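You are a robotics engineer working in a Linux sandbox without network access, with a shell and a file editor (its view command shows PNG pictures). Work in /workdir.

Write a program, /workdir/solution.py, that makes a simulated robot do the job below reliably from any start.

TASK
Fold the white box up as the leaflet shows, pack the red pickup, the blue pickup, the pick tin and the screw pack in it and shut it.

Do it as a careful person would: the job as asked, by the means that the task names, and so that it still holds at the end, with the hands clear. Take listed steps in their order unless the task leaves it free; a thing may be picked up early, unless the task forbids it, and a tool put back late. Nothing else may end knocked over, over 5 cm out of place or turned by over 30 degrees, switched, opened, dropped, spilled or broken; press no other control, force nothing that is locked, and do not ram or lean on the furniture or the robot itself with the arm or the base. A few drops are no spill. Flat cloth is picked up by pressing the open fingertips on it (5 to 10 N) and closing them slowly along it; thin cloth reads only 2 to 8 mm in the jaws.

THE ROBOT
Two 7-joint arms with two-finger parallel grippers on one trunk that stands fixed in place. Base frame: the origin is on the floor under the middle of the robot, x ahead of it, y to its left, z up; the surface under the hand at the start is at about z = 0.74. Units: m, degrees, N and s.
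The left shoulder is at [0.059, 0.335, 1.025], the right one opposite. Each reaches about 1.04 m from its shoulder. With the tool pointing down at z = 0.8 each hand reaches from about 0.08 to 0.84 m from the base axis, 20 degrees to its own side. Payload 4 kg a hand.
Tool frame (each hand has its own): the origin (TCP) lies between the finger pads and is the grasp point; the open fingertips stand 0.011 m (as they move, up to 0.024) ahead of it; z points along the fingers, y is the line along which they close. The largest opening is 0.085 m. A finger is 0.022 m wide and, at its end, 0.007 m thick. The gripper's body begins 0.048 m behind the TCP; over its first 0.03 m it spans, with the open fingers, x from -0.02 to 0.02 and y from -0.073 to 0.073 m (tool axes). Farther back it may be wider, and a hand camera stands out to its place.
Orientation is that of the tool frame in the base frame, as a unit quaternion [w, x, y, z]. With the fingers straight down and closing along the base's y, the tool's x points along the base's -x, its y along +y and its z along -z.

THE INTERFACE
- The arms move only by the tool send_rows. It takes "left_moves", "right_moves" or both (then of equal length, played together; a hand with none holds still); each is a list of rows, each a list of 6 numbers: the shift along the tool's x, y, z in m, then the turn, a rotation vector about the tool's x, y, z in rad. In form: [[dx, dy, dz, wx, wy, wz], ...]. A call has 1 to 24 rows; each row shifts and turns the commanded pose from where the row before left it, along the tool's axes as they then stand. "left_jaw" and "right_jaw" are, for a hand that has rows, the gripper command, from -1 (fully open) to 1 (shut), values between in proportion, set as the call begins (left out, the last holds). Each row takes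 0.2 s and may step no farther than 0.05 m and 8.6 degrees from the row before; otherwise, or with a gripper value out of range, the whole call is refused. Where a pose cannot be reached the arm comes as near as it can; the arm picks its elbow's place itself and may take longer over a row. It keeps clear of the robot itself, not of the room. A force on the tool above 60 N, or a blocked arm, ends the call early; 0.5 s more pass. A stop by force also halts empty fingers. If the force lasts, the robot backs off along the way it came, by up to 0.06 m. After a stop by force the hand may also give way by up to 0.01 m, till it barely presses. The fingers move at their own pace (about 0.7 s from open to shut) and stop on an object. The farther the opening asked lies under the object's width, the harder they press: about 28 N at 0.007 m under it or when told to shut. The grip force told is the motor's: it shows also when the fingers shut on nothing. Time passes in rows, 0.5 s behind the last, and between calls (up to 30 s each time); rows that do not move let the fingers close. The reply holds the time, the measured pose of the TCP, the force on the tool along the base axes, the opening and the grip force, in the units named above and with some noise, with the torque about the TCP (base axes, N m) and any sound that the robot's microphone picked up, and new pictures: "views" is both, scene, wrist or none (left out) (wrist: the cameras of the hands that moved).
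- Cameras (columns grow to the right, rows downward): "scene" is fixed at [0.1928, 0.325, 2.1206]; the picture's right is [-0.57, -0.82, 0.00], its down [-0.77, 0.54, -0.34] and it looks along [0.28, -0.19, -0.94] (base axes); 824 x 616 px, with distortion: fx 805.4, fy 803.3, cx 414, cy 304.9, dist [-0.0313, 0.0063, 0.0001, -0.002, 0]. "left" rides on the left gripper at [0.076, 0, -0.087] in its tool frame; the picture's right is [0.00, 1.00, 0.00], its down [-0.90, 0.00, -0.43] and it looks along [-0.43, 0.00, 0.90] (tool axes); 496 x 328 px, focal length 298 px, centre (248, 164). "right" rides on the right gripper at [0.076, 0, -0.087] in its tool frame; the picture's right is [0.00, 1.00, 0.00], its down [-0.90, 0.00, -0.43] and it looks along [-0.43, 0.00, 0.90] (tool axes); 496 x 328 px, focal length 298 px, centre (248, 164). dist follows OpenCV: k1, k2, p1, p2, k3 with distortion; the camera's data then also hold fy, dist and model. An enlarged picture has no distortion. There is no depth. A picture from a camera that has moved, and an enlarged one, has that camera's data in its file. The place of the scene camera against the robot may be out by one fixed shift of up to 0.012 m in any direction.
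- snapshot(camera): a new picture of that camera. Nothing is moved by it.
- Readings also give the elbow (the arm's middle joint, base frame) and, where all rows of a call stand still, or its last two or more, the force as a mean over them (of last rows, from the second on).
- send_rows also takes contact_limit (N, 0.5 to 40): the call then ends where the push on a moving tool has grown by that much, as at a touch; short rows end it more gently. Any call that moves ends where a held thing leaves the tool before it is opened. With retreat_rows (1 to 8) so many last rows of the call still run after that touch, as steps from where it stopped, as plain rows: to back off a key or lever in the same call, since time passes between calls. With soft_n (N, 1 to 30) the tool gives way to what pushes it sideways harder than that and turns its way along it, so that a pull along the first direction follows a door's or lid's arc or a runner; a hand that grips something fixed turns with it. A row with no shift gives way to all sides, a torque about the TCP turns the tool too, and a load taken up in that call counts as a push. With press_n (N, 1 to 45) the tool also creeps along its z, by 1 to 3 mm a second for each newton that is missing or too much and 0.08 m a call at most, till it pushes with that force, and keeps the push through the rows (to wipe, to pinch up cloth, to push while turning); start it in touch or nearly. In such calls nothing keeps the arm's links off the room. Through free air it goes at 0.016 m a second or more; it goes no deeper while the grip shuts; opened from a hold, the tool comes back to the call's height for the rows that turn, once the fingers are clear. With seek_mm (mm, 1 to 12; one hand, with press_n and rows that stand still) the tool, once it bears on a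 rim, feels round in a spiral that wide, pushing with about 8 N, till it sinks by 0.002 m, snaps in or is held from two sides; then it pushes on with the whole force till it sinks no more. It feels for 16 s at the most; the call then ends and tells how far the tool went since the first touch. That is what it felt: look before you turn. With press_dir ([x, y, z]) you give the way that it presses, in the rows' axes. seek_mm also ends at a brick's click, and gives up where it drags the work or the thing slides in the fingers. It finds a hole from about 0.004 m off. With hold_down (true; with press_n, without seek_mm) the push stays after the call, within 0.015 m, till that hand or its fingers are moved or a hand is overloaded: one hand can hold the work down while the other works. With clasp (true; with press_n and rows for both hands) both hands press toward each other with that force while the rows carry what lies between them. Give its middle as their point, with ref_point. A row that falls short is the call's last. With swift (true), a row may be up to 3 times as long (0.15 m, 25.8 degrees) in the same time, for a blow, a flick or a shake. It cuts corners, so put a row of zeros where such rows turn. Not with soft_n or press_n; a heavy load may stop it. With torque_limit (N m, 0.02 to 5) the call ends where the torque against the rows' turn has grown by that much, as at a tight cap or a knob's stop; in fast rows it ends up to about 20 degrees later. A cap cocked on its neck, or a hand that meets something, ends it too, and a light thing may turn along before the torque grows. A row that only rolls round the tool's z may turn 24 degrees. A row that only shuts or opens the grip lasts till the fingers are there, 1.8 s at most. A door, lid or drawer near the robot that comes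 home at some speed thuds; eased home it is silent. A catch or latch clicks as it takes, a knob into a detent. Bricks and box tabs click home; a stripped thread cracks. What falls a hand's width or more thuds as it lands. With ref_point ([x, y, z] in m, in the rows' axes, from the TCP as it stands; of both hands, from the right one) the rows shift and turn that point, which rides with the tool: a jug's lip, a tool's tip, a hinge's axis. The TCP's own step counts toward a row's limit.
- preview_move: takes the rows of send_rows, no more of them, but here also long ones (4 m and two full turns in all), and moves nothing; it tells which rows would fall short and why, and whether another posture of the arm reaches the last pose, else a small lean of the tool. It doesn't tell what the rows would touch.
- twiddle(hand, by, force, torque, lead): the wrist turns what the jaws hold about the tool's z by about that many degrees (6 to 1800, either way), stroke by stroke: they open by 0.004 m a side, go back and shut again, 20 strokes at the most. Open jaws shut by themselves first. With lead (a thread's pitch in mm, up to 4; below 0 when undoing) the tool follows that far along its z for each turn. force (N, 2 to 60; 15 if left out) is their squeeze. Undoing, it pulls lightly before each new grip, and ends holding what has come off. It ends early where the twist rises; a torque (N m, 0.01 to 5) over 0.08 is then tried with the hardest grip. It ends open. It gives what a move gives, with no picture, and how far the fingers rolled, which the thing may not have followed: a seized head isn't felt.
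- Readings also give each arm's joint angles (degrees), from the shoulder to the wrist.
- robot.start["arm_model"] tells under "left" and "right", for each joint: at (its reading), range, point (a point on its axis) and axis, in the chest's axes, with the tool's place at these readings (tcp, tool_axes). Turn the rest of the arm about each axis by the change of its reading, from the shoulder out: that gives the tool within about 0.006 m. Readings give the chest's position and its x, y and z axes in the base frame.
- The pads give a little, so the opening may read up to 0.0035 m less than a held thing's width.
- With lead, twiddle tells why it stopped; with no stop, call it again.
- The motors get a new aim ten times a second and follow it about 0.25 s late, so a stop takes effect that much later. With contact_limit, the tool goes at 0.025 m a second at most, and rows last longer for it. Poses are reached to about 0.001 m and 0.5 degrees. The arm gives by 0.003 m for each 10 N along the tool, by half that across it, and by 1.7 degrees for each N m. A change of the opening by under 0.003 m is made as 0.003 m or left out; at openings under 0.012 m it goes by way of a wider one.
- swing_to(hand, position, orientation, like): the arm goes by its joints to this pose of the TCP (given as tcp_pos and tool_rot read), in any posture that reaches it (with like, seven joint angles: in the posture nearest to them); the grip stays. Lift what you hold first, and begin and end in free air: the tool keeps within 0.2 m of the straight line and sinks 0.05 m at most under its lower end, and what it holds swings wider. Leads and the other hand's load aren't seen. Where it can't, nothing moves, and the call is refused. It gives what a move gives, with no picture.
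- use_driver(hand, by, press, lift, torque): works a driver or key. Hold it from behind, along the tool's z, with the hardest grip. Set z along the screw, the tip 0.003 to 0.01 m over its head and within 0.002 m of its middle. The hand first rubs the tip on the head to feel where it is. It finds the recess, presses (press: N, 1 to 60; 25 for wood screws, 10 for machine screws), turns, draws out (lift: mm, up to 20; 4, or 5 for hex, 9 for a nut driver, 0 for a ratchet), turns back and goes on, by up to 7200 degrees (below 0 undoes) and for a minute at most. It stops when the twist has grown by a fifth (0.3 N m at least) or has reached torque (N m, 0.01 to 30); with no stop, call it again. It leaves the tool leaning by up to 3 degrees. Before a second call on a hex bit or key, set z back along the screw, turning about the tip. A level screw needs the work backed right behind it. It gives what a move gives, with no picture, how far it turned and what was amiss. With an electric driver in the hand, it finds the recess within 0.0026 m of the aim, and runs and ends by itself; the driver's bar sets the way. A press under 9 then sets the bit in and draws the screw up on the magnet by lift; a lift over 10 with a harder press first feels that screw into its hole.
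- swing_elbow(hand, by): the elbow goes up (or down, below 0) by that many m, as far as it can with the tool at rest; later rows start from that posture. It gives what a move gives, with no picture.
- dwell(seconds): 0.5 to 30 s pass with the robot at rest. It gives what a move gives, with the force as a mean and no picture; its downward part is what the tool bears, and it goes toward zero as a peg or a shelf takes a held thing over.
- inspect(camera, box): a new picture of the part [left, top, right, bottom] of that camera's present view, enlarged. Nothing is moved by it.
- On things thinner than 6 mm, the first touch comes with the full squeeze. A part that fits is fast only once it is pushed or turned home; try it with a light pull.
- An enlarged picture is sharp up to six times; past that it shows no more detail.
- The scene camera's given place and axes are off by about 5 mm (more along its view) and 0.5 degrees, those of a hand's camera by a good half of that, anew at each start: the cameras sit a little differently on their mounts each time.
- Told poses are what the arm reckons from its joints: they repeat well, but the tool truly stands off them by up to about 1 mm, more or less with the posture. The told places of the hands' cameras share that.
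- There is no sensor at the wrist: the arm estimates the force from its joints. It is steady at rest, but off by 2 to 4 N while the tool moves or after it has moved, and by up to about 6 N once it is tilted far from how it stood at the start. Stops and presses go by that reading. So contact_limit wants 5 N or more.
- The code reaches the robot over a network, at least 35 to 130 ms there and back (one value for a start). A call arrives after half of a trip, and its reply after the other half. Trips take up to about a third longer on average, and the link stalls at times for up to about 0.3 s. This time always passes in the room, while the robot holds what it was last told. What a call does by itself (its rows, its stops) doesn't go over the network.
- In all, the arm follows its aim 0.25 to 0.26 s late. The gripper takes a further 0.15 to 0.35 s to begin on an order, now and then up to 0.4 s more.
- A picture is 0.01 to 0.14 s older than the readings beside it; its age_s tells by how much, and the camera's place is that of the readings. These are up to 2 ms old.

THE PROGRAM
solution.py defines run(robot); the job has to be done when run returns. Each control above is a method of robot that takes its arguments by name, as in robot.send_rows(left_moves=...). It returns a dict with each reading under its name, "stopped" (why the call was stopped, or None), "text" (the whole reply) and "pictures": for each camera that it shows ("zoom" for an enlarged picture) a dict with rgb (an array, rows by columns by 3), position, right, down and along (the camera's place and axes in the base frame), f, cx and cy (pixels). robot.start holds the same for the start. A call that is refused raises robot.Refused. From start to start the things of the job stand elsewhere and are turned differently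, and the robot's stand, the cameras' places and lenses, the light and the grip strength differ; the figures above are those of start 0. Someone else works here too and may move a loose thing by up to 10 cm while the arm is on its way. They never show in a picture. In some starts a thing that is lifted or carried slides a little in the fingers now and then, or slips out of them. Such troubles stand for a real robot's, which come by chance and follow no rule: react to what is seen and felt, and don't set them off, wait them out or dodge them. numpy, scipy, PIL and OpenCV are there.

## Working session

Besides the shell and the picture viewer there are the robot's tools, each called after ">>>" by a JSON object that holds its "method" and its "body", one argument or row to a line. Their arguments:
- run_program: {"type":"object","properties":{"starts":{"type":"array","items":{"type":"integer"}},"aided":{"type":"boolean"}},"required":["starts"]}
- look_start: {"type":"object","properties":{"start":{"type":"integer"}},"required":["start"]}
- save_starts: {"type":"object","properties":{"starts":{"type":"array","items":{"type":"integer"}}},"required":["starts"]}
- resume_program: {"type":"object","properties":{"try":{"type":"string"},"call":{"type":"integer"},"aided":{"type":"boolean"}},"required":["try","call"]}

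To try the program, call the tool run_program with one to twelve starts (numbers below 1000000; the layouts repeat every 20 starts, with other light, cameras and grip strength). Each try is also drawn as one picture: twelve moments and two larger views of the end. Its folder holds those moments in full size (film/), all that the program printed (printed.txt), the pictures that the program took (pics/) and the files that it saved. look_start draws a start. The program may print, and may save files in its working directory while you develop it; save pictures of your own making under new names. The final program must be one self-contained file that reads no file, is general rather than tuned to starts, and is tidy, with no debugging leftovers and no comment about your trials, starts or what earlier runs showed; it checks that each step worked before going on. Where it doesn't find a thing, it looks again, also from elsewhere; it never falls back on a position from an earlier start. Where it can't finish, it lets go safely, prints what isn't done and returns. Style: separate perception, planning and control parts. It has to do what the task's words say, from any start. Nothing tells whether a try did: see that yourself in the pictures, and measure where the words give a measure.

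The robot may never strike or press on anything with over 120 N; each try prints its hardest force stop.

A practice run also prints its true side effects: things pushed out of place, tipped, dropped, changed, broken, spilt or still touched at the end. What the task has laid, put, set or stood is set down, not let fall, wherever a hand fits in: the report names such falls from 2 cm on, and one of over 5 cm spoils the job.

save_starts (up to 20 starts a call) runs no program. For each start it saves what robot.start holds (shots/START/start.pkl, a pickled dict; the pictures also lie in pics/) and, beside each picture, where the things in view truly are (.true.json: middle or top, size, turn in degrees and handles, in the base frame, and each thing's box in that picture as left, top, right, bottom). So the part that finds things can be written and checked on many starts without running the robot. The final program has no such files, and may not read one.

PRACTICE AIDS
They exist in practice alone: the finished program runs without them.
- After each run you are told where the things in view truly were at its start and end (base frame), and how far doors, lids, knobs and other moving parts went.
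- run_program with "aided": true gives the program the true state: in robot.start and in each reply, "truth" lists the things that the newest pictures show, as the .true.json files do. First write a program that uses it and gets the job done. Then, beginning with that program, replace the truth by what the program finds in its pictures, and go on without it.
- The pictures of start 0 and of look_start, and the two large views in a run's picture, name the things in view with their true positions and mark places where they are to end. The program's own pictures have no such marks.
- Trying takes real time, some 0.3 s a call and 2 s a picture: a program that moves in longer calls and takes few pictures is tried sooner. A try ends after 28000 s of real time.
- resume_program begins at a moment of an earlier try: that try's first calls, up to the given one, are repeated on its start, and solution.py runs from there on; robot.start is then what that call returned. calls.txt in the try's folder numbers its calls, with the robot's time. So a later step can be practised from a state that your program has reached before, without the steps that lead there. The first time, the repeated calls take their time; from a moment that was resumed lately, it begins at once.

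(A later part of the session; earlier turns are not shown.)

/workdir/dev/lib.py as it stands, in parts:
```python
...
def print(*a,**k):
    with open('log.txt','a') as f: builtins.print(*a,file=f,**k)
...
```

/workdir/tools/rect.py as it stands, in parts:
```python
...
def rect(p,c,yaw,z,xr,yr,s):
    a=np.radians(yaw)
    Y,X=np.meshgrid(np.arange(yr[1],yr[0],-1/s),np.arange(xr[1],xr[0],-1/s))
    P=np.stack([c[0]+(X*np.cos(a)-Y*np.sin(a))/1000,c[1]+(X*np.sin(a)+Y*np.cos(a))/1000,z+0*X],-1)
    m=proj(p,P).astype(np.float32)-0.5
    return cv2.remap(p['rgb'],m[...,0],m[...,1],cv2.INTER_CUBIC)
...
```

View /tmp/a.jpg

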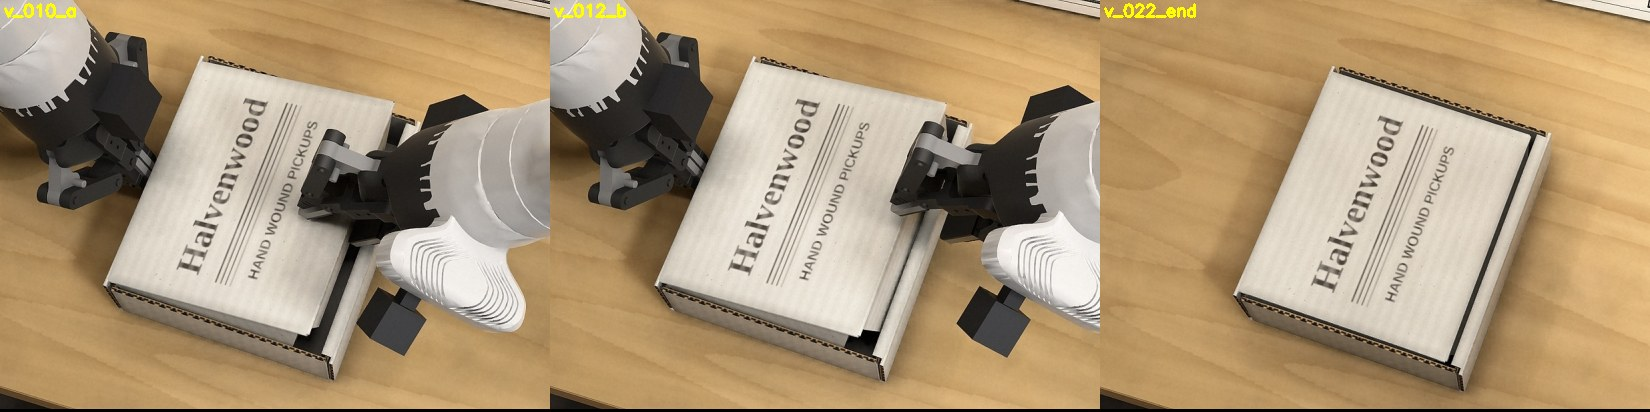

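```bash
cd /workdir; for f in e1 e_front e_lid e_pack e_close e_tuck; do echo "#### $f"; cat dev/$f.py; done
```

```text
#### e1
def chain(f,t,i,r):
    d=lambda a:np.array([0,-cosd(a),sind(a)])
    a=f+t+i
    return np.array([0,-76.5,1.5])+48.2*d(f)+7*d(f+t)+r*d(a), np.array([0,sind(a),cosd(a)])
def run(robot):
    b=Bot(robot); b.true_box(); b.watch=['front wall','wall top','inner wall','left side','left front ear']
    R=ori(-90); w='right'
    travel(b,z=60,right=b.at((0,-193,8),R))
    z=0.5
    arc=lambda a,pre:b.at((0,-76.5-11-(100-pre)*cosd(a),z+(100-pre)*sind(a)),R)
    b.go(right=[b.at((0,-193,z),R),arc(0,8)],step=0.003,tag='load')
    for a in (10,20,30):
        b.go(right=[arc(a-5,9),arc(a,9)],step=0.004,tag='lift')
    b.go(right=[arc(30,9)]*8,tag='wait')
    b.go(right=[arc(30,-10),b.at((0,-195,40),R),b.at((0,-195,2),R)],step=0.01,tag='rel')
    P=lambda a:b.at((0,-76.5-100*cosd(a)-12+np.interp(a,[10,40,80],[8,6,0]),max(2,100*sind(a)-18)),R)
    b.go(right=[P(a) for a in range(10,41,10)],step=0.007,tag='fold')
    b.go(right=[P(a) for a in range(50,71,10)],step=0.007,tag='fold')
    b.go(right=[P(a) for a in range(80,91,10)],step=0.007,tag='fold')
    b.look('a',c=(0,-60,30),half=0.16)
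    def Q(th):
        p,m=chain(90,th*.55,th*.45,30); return b.at(p-m*(1.5+support(R,m,5)),R)
    for th in (20,40,60,80,100,120):
        b.go(right=[Q(th-10),Q(th)],step=0.005,tag=f'th{th}')
    b.note(robot.dwell(seconds=5)); b.n+=1
    b.look('b',c=(0,-60,30),half=0.16)
    b.go(right=[Q(100),Q(80),Q(60),Q(40),b.at((0,-110,110),R),b.at((0,-160,130),R)],step=0.01,tag='rel')
    b.look('c',c=(0,-60,30),half=0.16)
#### e_front
def run(robot):
    b=Bot(robot); b.watch=['front wall','wall top','inner wall','left side','left front ear','right front ear']
    b.true_box()
    K=lambda y,z,l:b.at((0,y,z),ori(-90,l,-90),off=(11,0))
    pol=lambda a,r,l:K(-76.5-r*cosd(a),1.5+r*sind(a),l)
    b.go(right=[pol(a,83,25) for a in range(100,49,-10)]+[K(-175,80,25)],step=0.02,tag='rel')
    def F(y,z,w,l): return b.at((0,y,z),ori(0,l,-90),tip=tiplen(w)-0.0035,off=(0,w/2+3.5))
    def Q(f,t,i,r,w,l):
        p,m=chain(f,t,i,r); p=p-m*5
        return F(p[1],p[2],w,l)
    W=46
    b.go(right=[F(-150,80,W,25),F(-140,76,W,25)],rj=jaw(W),tag='pre')
    b.go(right=[Q(48,24,3,39,W,25),Q(60,30,5,39,W,25),Q(72,34,6,39,W,20)],step=0.006,tag='raise')
    for s in ((80,38,8,39,W,15),(88,40,8,39,W,10),(88,55,12,39,W,5),(88,70,14,38,W,0),(88,80,14,37,W,0),(88,85,22,36,W,0),(88,85,34,36,W,0),(88,85,46,35,W,0)):
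        b.go(right=Q(*s),step=0.004,tag=str(s))
    b.look('a',c=(0,-60,30),half=0.16)
    for w,z in((36,26),(28,22),(20,20),(14,18)):
        b.go(right=[F(-80+w+3.5,z,w,0)]*3,rj=jaw(w),step=0.004,tag=f'w{w}')
    b.go(right=[F(-78+10+3.5,18,10,0)]*5,rj=1,step=0.004,tag='shut')
    b.look('b',c=(0,-60,30),half=0.16)
    b.go(right=[b.cmd['right']]*5,rj=jaw(40),tag='open')
    b.look('c',c=(0,-60,30),half=0.16)
#### e_lid
def run(robot):
    b=Bot(robot); b.watch=['left lid wing','right lid wing','lid flap','back wall','lid']
    b.look(); b.true_box()
    for sg in (-1,1):
        G=scoop(b,sg*107,251.5,20,-sg*10,-3 if sg<0 else 30,tilt=10*(sg<0))
        if sg<0: b.go(left=b.box@LID(90)@G,step=0.01,tag='up'); wait(b,3)
        b.go(left=[b.box@LID(86)@WING(sg,a)@G for a in range(0,105,8)],step=0.015,tag='wing')
        wait(b,3); b.look(f'w{sg}',c=(0,50,80))
        b.go(left=[b.box@LID(86-(104-a)/2)@WING(sg,a)@G for a in range(104,55,-8)],step=0.015,tag='back')
        b.go(left=[b.cmd['left']]*3,lj=jaw(30),tag='open')
        b.go(left=b.cmd['left']@T(p=(0,0,-0.06)),tag='out')
    G=scoop(b,20,307,24,0,30)
    F=lambda t:b.box@LID(80-30*t/108)@hinge(267.8,t)@G
    b.go(left=[F(t) for t in range(0,109,6)],step=0.015,tag='flap')
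    wait(b,3); b.look('f',c=(0,50,80))
    b.go(left=[b.box@LID(50)@hinge(267.8,t)@G for t in range(108,59,-8)],step=0.015,tag='back')
    b.go(left=[b.cmd['left']]*3,lj=jaw(30),tag='open')
    b.go(left=b.cmd['left']@T(p=(0,0,-0.06)),tag='out')
    b.go(left=b.at((-50,280,260),ori(180)),tag='away')
    b.look('end',c=(0,50,80))
#### e_pack
def run(robot):
    b=Bot(robot); b.watch=[]
    b.go(right=[b.cmd['right']]*3,rj=jaw(25),tag='open')
    b.go(right=b.cmd['right']@T(p=(0,0,-0.06)),tag='out')
    travel(b,z=150,right=b.at((-150,-450,250),ori(-90)))
    b.note(robot.snapshot(camera='scene')); b.true_box()
    inv=np.linalg.inv(b.box); byaw=b.truth['white box']['yaw']
    items={n:dict(b.truth[n]) for n in('red pickup','blue pickup','pick tin','screw pack')}
    for n,w,xy,sp in(('pick tin',48,(48,29),0),('screw pack',36,(45,-28),-90),('red pickup',38,(-27,30),0),('blue pickup',38,(-27,-27),0)):
        t=items[n]; p=(inv@np.r_[t['centre'],1])[:3]*1000
        s=(t['yaw']-byaw)%180-180 if n!='pick tin' else -90
        tl=tiplen(w)
        travel(b,z=90,rj=jaw(w+20),right=b.at((p[0],p[1],50),ori(s),tl))
        wait(b,1,'empty',['right'])
        b.go(right=b.at((p[0],p[1],3),ori(s),tl),step=0.02,tag='down')
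        b.go(right=[b.cmd['right']]*4,rj=jaw(w-4),tag='grip'); print(b.last['right_finger_force'])
        b.go(right=b.at((p[0],p[1],50),ori(s),tl),step=0.02,tag='up')
        wait(b,1,'full',['right'])
        travel(b,z=90,right=b.at((*xy,40),ori(sp),tl))
        b.go(right=b.at((*xy,6.5),ori(sp),tl),step=0.01,tag='set')
        b.go(right=[b.cmd['right']]*3,rj=jaw(w+6),tag='open')
        b.go(right=b.at((*xy,90),ori(sp),tl),step=0.02,tag='up')
    travel(b,z=150,right=b.at((-150,-300,200),ori(-90)))
    b.look('end',c=(0,50,50))
#### e_close
def run(robot):
    b=Bot(robot); b.watch=['left lid wing','right lid wing','lid flap','back wall','lid']
    W=75; tl=tiplen(W); L=lambda a:LID(min(a,90),max(a-90,0))
    def P1(a,gap=0,dz=0):
        if a<=90: p=pt(L(a),(47,269.3,0))+[0,gap,-15+dz]
        else: p=pt(L(a),(47,254,0))
        return b.at(p,ori(270),tl,off=(-11,-W/2))
    def V(a,x):
        A=pt(L(a),(0,252,0)); B=pt(L(a),(0,234,29.5)); d=B-A; d[0]=np.sqrt(W*W-d@d); A[0]=x-d[0]
        y=unit(d); z=unit(np.array([0,0,-1.])+y*y[2])
        return b.at(A,np.c_[np.cross(y,z),y,z],tl,off=(-11,-W/2))
    RR=ry(-12)@ori(0,25,-90)
    def N(a,x,dz=0): return b.at(pt(L(a),(-x,228,1.5+25))+[0,0,dz],RR,off=(-11,0))
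    RO=ori(-90,30,-90)
    travel(b,z=190,lj=jaw(W),rj=1,left=P1(25,12,70),right=b.at((0,-84,22),RO,off=(11,0)))
    b.go(left=P1(25,12),right=b.at((0,-78.5,22),RO,off=(11,0)),tag='down')
    b.go(left=[P1(a) for a in range(25,91,5)],step=0.02,tag='raise')
    b.go(left=[P1(a) for a in (95,102,110,116)],step=0.02,tag='over')
    b.go(left=V(116,112),right=b.at((-20,-110,60),RO),step=0.02,tag='swing')
    b.go(right=[b.at((-130,-80,110),ori(-45,25,-120)),N(116,114)],tag='wing')
    b.look('a',c=(0,40,50))
    for x in (100,88,79): b.go(left=V(116,x),right=N(116,x),step=0.005,tag=f'x{x}')
    a0=116
    for a in (124,132,140,148,156):
        aa=np.linspace(a0,a,3)[1:]
        b.go(left=[V(x,79) for x in aa],right=[N(x,79) for x in aa],step=0.008,tag=f'a{a}'); a0=a
        if a in (132,156): b.look(f'a{a}',c=(0,40,50))
    b.go(left=V(a0,95),right=N(a0,95),step=0.005,tag='rel')
    b.go(left=V(a0-25,100),right=N(a0,110,80),tag='up')
    b.look('end',c=(0,40,50))
#### e_tuck
def run(robot):
    b=Bot(robot); b.watch=['left lid wing','right lid wing','lid flap','back wall','lid']
    Lw=lambda f,r=23:pt(hinge(267.8,f),(0,267.8+r,0))
    d=Lw(113)-np.array([0,267.8-30,0]); W=np.linalg.norm(d); y=unit(d); x=np.array([-1.,0,0]); R=np.c_[x,y,np.cross(x,y)]
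    if R[2,2]<0: R=R@np.diag([1,-1,-1.])
    sg=np.sign(R[:,1]@y); print(W,R,sg)
    V=lambda ld,f:b.box@LID(90,ld)@tool(Lw(f),R,tiplen(W),off=(0,sg*W/2))
    RO=ori(270,15,90)
    travel(b,z=150,lj=1,rj=jaw(W),left=b.at((0,90,25),RO,off=(-11,0)),right=V(65,50)@T(p=(0,0,-0.02)))
    b.go(left=b.at((0,77.5,25),RO,off=(-11,0)),right=V(65,50),step=0.01,tag='in')
    for f in (70,90,103,113): b.go(right=[V(65,f-7),V(65,f)],step=0.005,tag=f'f{f}')
    for l in (70,74,78): b.go(right=V(l,113),step=0.004,tag=f'l{l}')
    b.look('a',c=(0,-20,50),half=0.18)
    b.go(right=[V(78,95)@T(p=(0,0,-0.006)),V(78,95)@T(p=(0,0,-0.04))],step=0.01,tag='rel')
    b.look('b',c=(0,-20,50),half=0.18)
    RP=ori(-90,20,-90)
    P=lambda l,g=0:b.at(pt(LID(90,l),(0,252,-g)),RP,off=(-11,0))
    b.go(right=P(78,25),rj=1,tag='over')
    for l in (78,84,88,91): b.go(right=P(l),step=0.004,tag=f'p{l}')
    wait(b,2)
    b.go(right=P(91,80),left=b.at((0,110,120),RO),step=0.02,tag='up')
    travel(b,z=200,left=b.at((-50,280,260),ori(180)),right=b.at((-100,-300,260),ori(-90)))
    wait(b,20)
    b.look('end',c=(0,0,50),half=0.18)
```

```bash
cd /workdir; for r in 016 020 021 022 024 025 026 029 033; do echo "#### $r"; ls runs/${r}_start2 | tr '\n' ' '; echo; [ -f runs/${r}_start2/solution.py ] && awk '/^def run/{p=1} p' runs/${r}_start2/solution.py; done
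```

```text
#### 016
calls.txt film film.png log.txt pics printed.txt solution.py v_025_sides.jpg v_040_ears.jpg 
def run(robot):
    b=Bot(robot); b.true_box(); b.watch=['left side']
    side(b,-1,'right','left',ori(0),ori(90,40,90))
    b.true_box(); b.watch=['right side']
    side(b,1,'left','right',ori(0),ori(-90,40,-90))
    b.look('sides'); b.true_box(); b.watch=['left front ear','right front ear','left side','right side']
    RO=ori(90,40,90); RE=ori(0,20,-120)
    travel(b,left=b.at((0,50,18),RO),right=b.at((-110,-120,100),RE)); hold(b,'left',(0,50),RO,30)
    b.look()
    ear(b,-1,-1,'right',RE)
    ear(b,1,-1,'right',RE)
    travel(b,right=b.at((0,-195,60),ori(0)))
    b.look('ears')
#### 020
calls.txt film film.png log.txt pics printed.txt solution.py v_013_a.jpg 
def run(robot):
    b=Bot(robot); b.watch=['front wall','wall top','inner wall','left side','left front ear','right front ear']
    b.look(); b.true_box()
    R=ori(-90); w='right'
    travel(b,z=60,right=b.at((0,-193,8),R))
    z=0.5
    arc=lambda a,pre:b.at((0,-76.5-11-(100-pre)*cosd(a),z+(100-pre)*sind(a)),R)
    b.go(right=[b.at((0,-193,z),R),arc(0,7)],step=0.003,tag='load')
    for a in (10,20,30,40,50,60):
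        b.go(right=[arc(a-5,6),arc(a,6)],step=0.004,tag='lift')
    b.go(right=[arc(60,6)]*8,tag='wait')
    b.go(right=[arc(60,-10),b.at((0,-190,70),R),b.at((0,-200,20),R)],step=0.01,tag='rel')
    b.look('a',c=(0,-60,30),half=0.16)
#### 021
calls.txt film film.png log.txt pics printed.txt solution.py v_017_a.jpg v_025_b.jpg 
def run(robot):
    b=Bot(robot); b.watch=['front wall','wall top','inner wall','left side','left front ear','right front ear']
    b.look(); b.true_box()
    R=ori(-90); w='right'
    travel(b,z=60,right=b.at((0,-193,8),R))
    z=0.5
    arc=lambda a,pre:b.at((0,-76.5-11-(100-pre)*cosd(a),z+(100-pre)*sind(a)),R)
    b.go(right=[b.at((0,-193,z),R),arc(0,8)],step=0.003,tag='load')
    b.go(right=[arc(a,9) for a in(5,10,15,20)]+[arc(25,12),arc(30,16),arc(35,20)]+[arc(35,20)]*8,step=0.004,tag='lift')
    K=lambda y,z,l:b.at((0,y,z),ori(-90,l,-90),off=(11,0))
    b.go(right=[arc(35,-10),K(-195,40,20),K(-190,15,35)],step=0.01,tag='rel')
    pol=lambda a,r,l:K(-76.5-r*cosd(a),1.5+r*sind(a),l)
    b.go(right=[K(-165,15,35),pol(15,85,35),pol(25,80,35)],step=0.005,tag='scoop')
    for a,r in((35,70),(42,60),(50,50),(60,40),(75,38),(90,38),(97,38)):
        b.go(right=pol(a,r,35),step=0.005,tag=f'{a},{r}')
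    b.note(robot.dwell(seconds=4)); b.n+=1
    b.look('a',c=(0,-60,30),half=0.16)
    def Q(f,t,i,r=38,l=0):
        p,m=chain(f,t,i,r); p=p-m*1.5
        return K(p[1],p[2],l)
    b.go(right=[K(-78,55,35),Q(90,30,3,l=30)],step=0.005,tag='up')
    for s in ((92,45,6,38,25),(92,60,10,38,20),(92,75,12,38,15),(92,85,14,38,10),(92,90,25,38,0),(92,90,35,38,0)):
        b.go(right=Q(*s),step=0.005,tag=str(s))
    b.look('b',c=(0,-60,30),half=0.16)
#### 022
calls.txt film film.png log.txt pics printed.txt solution.py v_012_a.jpg v_020_b.jpg 
def run(robot):
    b=Bot(robot); b.watch=['front wall','wall top','inner wall','left side','left front ear','right front ear']
    b.true_box()
    K=lambda y,z,l:b.at((0,y,z),ori(-90,l,-90),off=(11,0))
    pol=lambda a,r,l:K(-76.5-r*cosd(a),1.5+r*sind(a),l)
    b.go(right=[pol(9,95,35),pol(9,83,35)],step=0.005,tag='scoop')
    for a in (20,35,50,65,80,90,100,107):
        l=np.interp(a,[20,100],[35,20])
        b.go(right=[pol(a-5,83,l),pol(a,83,l)],step=0.006,tag=f'{a}')
    b.note(robot.dwell(seconds=4)); b.n+=1
    b.look('a',c=(0,-60,30),half=0.16)
    def Q(f,t,i,r=31,l=0):
        p,m=chain(f,t,i,r); p=p-m*1.5
        return K(p[1],p[2],l)
    for s in ((92,45,6,31,20),(92,60,10,31,20),(92,75,12,31,20),(92,85,14,31,20),(92,90,25,31,20),(92,90,35,31,20),(92,90,45,31,20)):
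        b.go(right=Q(*s),step=0.005,tag=str(s))
    b.look('b',c=(0,-60,30),half=0.16)
#### 024
calls.txt film film.png log.txt pics printed.txt solution.py v_013_a.jpg v_019_b.jpg v_021_c.jpg 
def run(robot):
    b=Bot(robot); b.watch=['front wall','wall top','inner wall','left side','left front ear','right front ear']
    b.true_box()
    K=lambda y,z,l:b.at((0,y,z),ori(-90,l,-90),off=(11,0))
    pol=lambda a,r,l:K(-76.5-r*cosd(a),1.5+r*sind(a),l)
    b.go(right=[pol(a,83,25) for a in range(100,49,-10)]+[K(-150,90,25)],step=0.02,tag='rel')
    def F(y,z,w,l): return b.at((0,y,z),ori(0,l,-90),tip=tiplen(w)-0.0035,off=(0,w/2+3.5))
    def Q(f,t,i,r,w,l):
        p,m=chain(f,t,i,r); p=p-m*5
        return F(p[1],p[2],w,l)
    W=46
    b.go(right=[F(-125,90,W,25),F(-115,80,W,25)],rj=jaw(W),tag='pre')
    b.go(right=[Q(48,24,3,39,W,25),Q(60,30,5,39,W,25),Q(72,34,6,39,W,20)],step=0.006,tag='raise')
    for s in ((80,38,8,39,W,15),(88,40,8,39,W,10),(88,55,12,39,W,5),(88,70,14,38,W,0),(88,80,14,37,W,0),(88,85,22,36,W,0),(88,85,34,36,W,0),(88,85,46,35,W,0)):
        b.go(right=Q(*s),step=0.004,tag=str(s))
    b.look('a',c=(0,-60,30),half=0.16)
    for w,z in((36,26),(28,22),(20,20),(14,18)):
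        b.go(right=[F(-80+w+3.5,z,w,0)]*3,rj=jaw(w),step=0.004,tag=f'w{w}')
    b.go(right=[F(-78+10+3.5,18,10,0)]*5,rj=1,step=0.004,tag='shut')
    b.look('b',c=(0,-60,30),half=0.16)
    b.go(right=[b.cmd['right']]*5,rj=jaw(40),tag='open')
    b.look('c',c=(0,-60,30),half=0.16)
#### 025
calls.txt film film.png log.txt pics printed.txt solution.py v_013_a.jpg v_019_b.jpg v_021_c.jpg 
def run(robot):
    b=Bot(robot); b.watch=['front wall','wall top','inner wall','left side','left front ear','right front ear']
    b.true_box()
    K=lambda y,z,l:b.at((0,y,z),ori(-90,l,-90),off=(11,0))
    pol=lambda a,r,l:K(-76.5-r*cosd(a),1.5+r*sind(a),l)
    b.go(right=[pol(a,83,25) for a in range(100,49,-10)]+[K(-175,80,25)],step=0.02,tag='rel')
    def F(y,z,w,l): return b.at((0,y,z),ori(0,l,-90),tip=tiplen(w)-0.0035,off=(0,w/2+3.5))
    def Q(f,t,i,r,w,l):
        p,m=chain(f,t,i,r); p=p-m*5
        return F(p[1],p[2],w,l)
    W=46
    b.go(right=[F(-150,80,W,25),F(-140,76,W,25)],rj=jaw(W),tag='pre')
    b.go(right=[Q(48,24,3,39,W,25),Q(60,30,5,39,W,25),Q(72,34,6,39,W,20)],step=0.006,tag='raise')
    for s in ((80,38,8,39,W,15),(88,40,8,39,W,10),(88,55,12,39,W,5),(88,70,14,38,W,0),(88,80,14,37,W,0),(88,85,22,36,W,0),(88,85,34,36,W,0),(88,85,46,35,W,0)):
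        b.go(right=Q(*s),step=0.004,tag=str(s))
    b.look('a',c=(0,-60,30),half=0.16)
    for w,z in((36,26),(28,22),(20,20),(14,18)):
        b.go(right=[F(-80+w+3.5,z,w,0)]*3,rj=jaw(w),step=0.004,tag=f'w{w}')
    b.go(right=[F(-78+10+3.5,18,10,0)]*5,rj=1,step=0.004,tag='shut')
    b.look('b',c=(0,-60,30),half=0.16)
    b.go(right=[b.cmd['right']]*5,rj=jaw(40),tag='open')
    b.look('c',c=(0,-60,30),half=0.16)
#### 026
calls.txt film film.png log.txt pics printed.txt solution.py v_012_c.jpg v_013_d.jpg 
def run(robot):
    b=Bot(robot); b.watch=['front wall','wall top','inner wall','left side','left front ear','right front ear']
    b.true_box()
    print(robot.start['text'][:1500])
    b.go(right=b.at((0,-73,75),ori(0)),tag='up')
    b.go(right=[b.at((0,-73,70),ori(-90))],rj=1,tag='shut')
    for z in (53,51,49,47,44,41):
        r=b.go(right=b.at((0,-73,z),ori(-90)),step=0.003,tag=f'z{z}')
        print(re.sub(r'truth.*','',r['text'],flags=re.S)[-250:].replace('\n',' | '))
    b.go(right=b.at((0,-73,80),ori(-90)),tag='up')
    b.go(right=b.at((0,-140,130),ori(-90,30,-90)),tag='away')
    b.look('c',c=(0,-60,30),half=0.13)
    b.look('d',cam='left')
#### 029
calls.txt film film.png log.txt pics printed.txt solution.py 
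def run(robot):
    b=Bot(robot); b.watch=['left back ear','right back ear','back wall','lid']
    b.true_box()
    travel(b,rj=jaw(40),right=b.at((0,-73,15),ori(0)))
    b.go(right=[b.cmd['right']]*4,rj=1,tag='grip')
    b.look(); b.true_box()
    for sg in (-1,1): ear(b,sg,1,'left',ori(180,20,120),s=89,top=150)
    G=b.at((-81,205,12),ori(90,45,90))
    travel(b,z=110,left=G@T(p=(0,0,-0.05)),lj=jaw(35))
    b.go(left=[G]*5,tag='in'); b.go(left=[G]*5,lj=1,tag='grip')
    b.look(c=(0,100,50))
    for a in (30,60,80,92):
        b.go(left=[about(b,G,76.6,1.5,x) for x in np.linspace(a-(30 if a<70 else 20 if a==80 else 12),a,7)[1:]],step=0.015,tag=f'a{a}')
    b.note(robot.dwell(seconds=5)); b.n+=1
    b.look('a',c=(0,50,80))
    b.go(left=[about(b,G,76.6,1.5,x) for x in np.linspace(92,55,8)],step=0.02,tag='back')
    b.go(left=[b.cmd['left']]*4,lj=jaw(35),tag='open')
    b.go(left=b.cmd['left']@T(p=(0,0,-0.06)),tag='out')
    b.look('b',c=(0,50,80))
#### 033
calls.txt film film.png log.txt pics printed.txt solution.py v_017_ears.jpg v_022_pitch.jpg v_024_down.jpg 
def run(robot):
    b=Bot(robot); b.watch=['left back ear','right back ear','back wall','lid']
    b.look(); b.true_box()
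    unhold(b,'left')
    travel(b,z=120,left=b.at((40,120,120),ori(180,20,120)))
    RO=ori(-90,45,-90); G=tool((-86.5,-8,24),RO)
    travel(b,z=90,rj=jaw(30),right=b.box@G@T(p=(0,0,-0.05)))
    b.go(right=[b.box@G]*3,tag='in'); b.go(right=[b.box@G]*5,rj=1,tag='grip')
    for sg in (1,-1): ear(b,sg,1,'left',ori(180,20,120),s=89,top=150)
    travel(b,z=200,left=b.at((60,200,250),ori(180)))
    b.look('ears',c=(0,50,50))
    S=lambda a:b.box@TM(p=(0,-a*1.2,0))@hinge(76.6,-a)@G
    for a in (20,40,55): b.go(right=[S(a-10),S(a)],step=0.015,tag=f'pitch{a}')
    wait(b,3)
    b.look('pitch',c=(0,50,50))
    b.go(right=[b.box@TM(p=(0,-66,0))@hinge(76.6,-a)@G for a in range(50,-1,-10)],step=0.015,tag='down')
    b.look('down',c=(0,50,50))
```

```bash
cd /workdir; cat tools/rect.py tools/geo.py tools/ov.py tools/sheet.py; python3 -c "
import json
d=json.load(open('shots/0/pics/000_scene.true.json')) if __import__('os').path.exists('shots/0/pics/000_scene.true.json') else None
import os; print(os.listdir('shots/0/pics'))
for t in d['things']: print({k:v for k,v in t.items() if k!='box'})
" | cut -c1-220
```

```text
import json,pickle,numpy as np,cv2
def proj(p,P):
    d=P-np.array(p['position']); x=d@np.array(p['right']); y=d@np.array(p['down']); z=d@np.array(p['along'])
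    x=x/z;y=y/z
    if 'dist' in p:
        k1,k2,p1,p2,k3=p['dist']; r=x*x+y*y; s=1+k1*r+k2*r*r+k3*r**3
        x,y=x*s+2*p1*x*y+p2*(r+2*x*x), y*s+p1*(r+2*y*y)+2*p2*x*y
    return np.stack([p['cx']+p['f']*x,p['cy']+p.get('fy',p['f'])*y],-1)
def rect(p,c,yaw,z,xr,yr,s):
    a=np.radians(yaw)
    Y,X=np.meshgrid(np.arange(yr[1],yr[0],-1/s),np.arange(xr[1],xr[0],-1/s))
    P=np.stack([c[0]+(X*np.cos(a)-Y*np.sin(a))/1000,c[1]+(X*np.sin(a)+Y*np.cos(a))/1000,z+0*X],-1)
    m=proj(p,P).astype(np.float32)-0.5
    return cv2.remap(p['rgb'],m[...,0],m[...,1],cv2.INTER_CUBIC)
if __name__=='__main__':
    o=[]
    for i in range(20):
        s=pickle.load(open(f'shots/{i}/start.pkl','rb'))
        d={t['name']:t for t in json.load(open(f'shots/{i}/pics/000_scene.true.json'))['things']}
        b=d['white box']
        o.append(rect(s['pictures']['scene'],b['centre'],b['yaw'],0.743,(-260,330),(-450,400),0.55))
    W=np.vstack([np.hstack(o[4*j:4*j+4]) for j in range(5)])
    cv2.imwrite('/tmp/a.jpg',W[...,::-1])
import json,pickle,numpy as np,collections
acc=collections.defaultdict(list)
for i in range(20):
    d={}
    for c in ('scene','left','right'):
        for t in json.load(open(f'shots/{i}/pics/000_{c}.true.json'))['things']: d[t['name']]=t
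    b=d['white box']; a=np.radians(b['yaw']); R=np.array([[np.cos(a),-np.sin(a),0],[np.sin(a),np.cos(a),0],[0,0,1]])
    for n,t in d.items():
        if n.startswith('white box') and 'pivot' in t:
            f=lambda p:(np.array(p)-b['centre'])@R*1000
            acc[n].append(np.r_[f(t['pivot']),f(t['centre']),f(t['handles'][0]) if 'handles' in t else [0,0,0],np.array(t['axis'])@R,t['shut_open']])
        elif not n.startswith('white'): acc['~'+n].append(np.r_[(np.array(t['centre'])-b['centre'])@R*1000] if 'centre' in t else np.zeros(3))
np.set_printoptions(suppress=True,linewidth=200,precision=1)
for n,v in sorted(acc.items()):
    v=np.array(v)
    if n[0]=='~': print(n,len(v),v.min(0),v.max(0))
    else: print(n,len(v),v.mean(0))
import json,pickle,numpy as np
from PIL import Image
for i in range(20):
    d={}
    for c in ('scene','left','right'):
        for t in json.load(open(f'shots/{i}/pics/000_{c}.true.json'))['things']: d[t['name']]=t
    s=pickle.load(open(f'shots/{i}/start.pkl','rb'))
    f=lambda n:(f"{d[n]['centre'][0]:.2f},{d[n]['centre'][1]:.2f},{d[n].get('yaw',0):.0f}" if n in d else None)
    print(i,d['white box']['centre'],d['white box']['size'],d['white box']['yaw'],'|',*[f(n) for n in ('red pickup','blue pickup','pick tin','screw pack')], np.round(s['pictures']['scene']['position'],2))
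ims=[Image.fromarray(pickle.load(open(f'shots/{i}/start.pkl','rb'))['pictures']['scene']['rgb']).resize((494,370)) for i in range(12)]
W=Image.new('RGB',(494*4,370*3))
for i,m in enumerate(ims): W.paste(m,(494*(i%4),370*(i//4)))
W.save('/tmp/ov.jpg',quality=90)
import sys,glob,cv2,numpy as np,os
# sheet.py [run-prefix|last] pattern cols width
d=sorted(glob.glob('/workdir/runs/*'),key=lambda s:int(os.path.basename(s).split('_')[0]))[-1] if sys.argv[1]=='last' else glob.glob('/workdir/runs/'+sys.argv[1]+'_*')[0]
pat=sys.argv[2] if len(sys.argv)>2 else 'v_*'; cols=int(sys.argv[3]) if len(sys.argv)>3 else 3; w=int(sys.argv[4]) if len(sys.argv)>4 else 500
fs=sorted(sum([glob.glob(d+'/'+p) for p in pat.split(',')],[])); fs=[f for f in fs if f[-3:] in('jpg','png')]
h=w*3//4; o=np.zeros((h*((len(fs)+cols-1)//cols),w*cols,3),np.uint8)
for i,f in enumerate(fs):
    m=cv2.imread(f); k=min(w/m.shape[1],h/m.shape[0]); m=cv2.resize(m,None,fx=k,fy=k,interpolation=cv2.INTER_AREA)[:h,:w]
    cv2.putText(m,os.path.basename(f)[:-4],(4,16),0,.55,(0,255,255),2); o[h*(i//cols):h*(i//cols)+m.shape[0],w*(i%cols):w*(i%cols)+m.shape[1]]=m
cv2.imwrite('/tmp/a.jpg',o,[1,88]); print(d,len(fs))
['000_scene.png', '000_left.json', '000_left.png', '000_scene.json', '000_scene.true.json', '000_right.true.json', '000_right.png', '000_left.true.json', '000_right.json']
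{'name': 'white box', 'centre': [0.558, 0.232, 0.741], 'size': [0.173, 0.153, 0.003], 'yaw': -12.0, 'tilt': 0, 'foot_top_z': [0.74, 0.743]}
{'name': 'red pickup', 'centre': [0.457, -0.096, 0.75], 'size': [0.089, 0.038, 0.021], 'yaw': -103.0, 'tilt': 0, 'foot_top_z': [0.74, 0.761]}
{'name': 'white box inside', 'top': [0.558, 0.233, 0.743], 'size': [0.146, 0.116], 'yaw': -12.0}
{'name': 'blue pickup', 'centre': [0.612, -0.009, 0.75], 'size': [0.089, 0.038, 0.021], 'yaw': -60.0, 'tilt': 0, 'foot_top_z': [0.74, 0.761]}
{'name': 'pick tin', 'centre': [0.552, -0.117, 0.749], 'size': [0.048, 0.048, 0.019], 'yaw': 26.0, 'tilt': 0, 'foot_top_z': [0.74, 0.759]}
{'name': 'screw pack', 'centre': [0.803, -0.082, 0.749], 'size': [0.06, 0.036, 0.019], 'yaw': -120.0, 'tilt': 0, 'foot_top_z': [0.74, 0.759]}
{'name': 'white box left side', 'centre': [0.449, 0.255, 0.741], 'moves': 'turns', 'axis': [0.21, 0.98, 0.0], 'pivot': [0.473, 0.25, 0.741], 'now': 0.0, 'shut_open': [90.0, 0.0]}
{'name': 'white box left front ear', 'centre': [0.428, 0.154, 0.741], 'handles': [[0.433, 0.13, 0.741]], 'moves': 'turns', 'axis': [-0.98, 0.21, 0.0], 'pivot': [0.434, 0.183, 0.741], 'now': -0.0, 'shut_open': [90.0, 0.0]
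{'name': 'white box front wall', 'centre': [0.537, 0.133, 0.741], 'moves': 'turns', 'axis': [-0.98, 0.21, 0.0], 'pivot': [0.542, 0.157, 0.741], 'now': -0.0, 'shut_open': [90.0, 0.0]}
{'name': 'white box left back ear', 'centre': [0.47, 0.353, 0.741], 'handles': [[0.484, 0.371, 0.741]], 'moves': 'turns', 'axis': [0.98, -0.21, 0.0], 'pivot': [0.464, 0.326, 0.741], 'now': 0.0, 'shut_open': [90.0, 0.0]}
{'name': 'white box wall top', 'centre': [0.531, 0.106, 0.741], 'moves': 'turns', 'axis': [-0.98, 0.21, 0.0], 'pivot': [0.532, 0.11, 0.741], 'now': -0.0, 'shut_open': [90.0, 0.0]}
{'name': 'white box back wall', 'centre': [0.579, 0.33, 0.741], 'moves': 'turns', 'axis': [0.98, -0.21, 0.0], 'pivot': [0.574, 0.307, 0.741], 'now': -0.0, 'shut_open': [90.0, 0.0]}
{'name': 'white box inner wall', 'centre': [0.525, 0.08, 0.741], 'handles': [[0.522, 0.065, 0.741]], 'moves': 'turns', 'axis': [-0.98, 0.21, 0.0], 'pivot': [0.53, 0.103, 0.741], 'now': 0.0, 'shut_open': [90.0, 0.0]}
{'name': 'white box right side', 'centre': [0.666, 0.209, 0.741], 'moves': 'turns', 'axis': [-0.21, -0.98, 0.0], 'pivot': [0.642, 0.214, 0.741], 'now': 0.0, 'shut_open': [90.0, 0.0]}
{'name': 'cream dome knob', 'centre': [0.51, -0.225, 0.749], 'size': [0.02, 0.02, 0.018], 'yaw': 90.0, 'tilt': 0, 'foot_top_z': [0.74, 0.758]}
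{'name': 'white box right front ear', 'centre': [0.645, 0.109, 0.741], 'handles': [[0.636, 0.087, 0.741]], 'moves': 'turns', 'axis': [-0.98, 0.21, 0.0], 'pivot': [0.651, 0.137, 0.741], 'now': -0.0, 'shut_open': [90.0, 0.
```

```bash
cd /workdir; cat > tools/lay.py <<'E'
import sys; sys.path.insert(0,'/workdir/tools')
from rect import *
o=[]
ids=[int(a) for a in sys.argv[1:]]
for i in ids:
    s=pickle.load(open(f'shots/{i}/start.pkl','rb'))
    m=rect(s['pictures']['scene'],(0,0),0,0.743,(130,1030),(-450,800),0.4)
    m=np.ascontiguousarray(m[...,::-1])
    for y in range(-400,801,100): cv2.line(m,(int((800-y)*.4),350),(int((800-y)*.4),360),(0,0,255),1+(y==0))
    for x in range(200,1001,100): cv2.line(m,(0,int((1030-x)*.4)),(10,int((1030-x)*.4)),(0,0,255),1+(x==500))
    cv2.putText(m,str(i),(15,25),0,.9,(0,255,255),2); o.append(m)
W=np.vstack([np.hstack(o[4*j:4*j+4]) for j in range(len(o)//4)])
cv2.imwrite('/tmp/a.jpg',W,[1,85])
E
python3 tools/lay.py $(seq 0 11); cp /tmp/a.jpg /tmp/b.jpg; python3 tools/lay.py $(seq 12 19)
```

```text
(no output)
```

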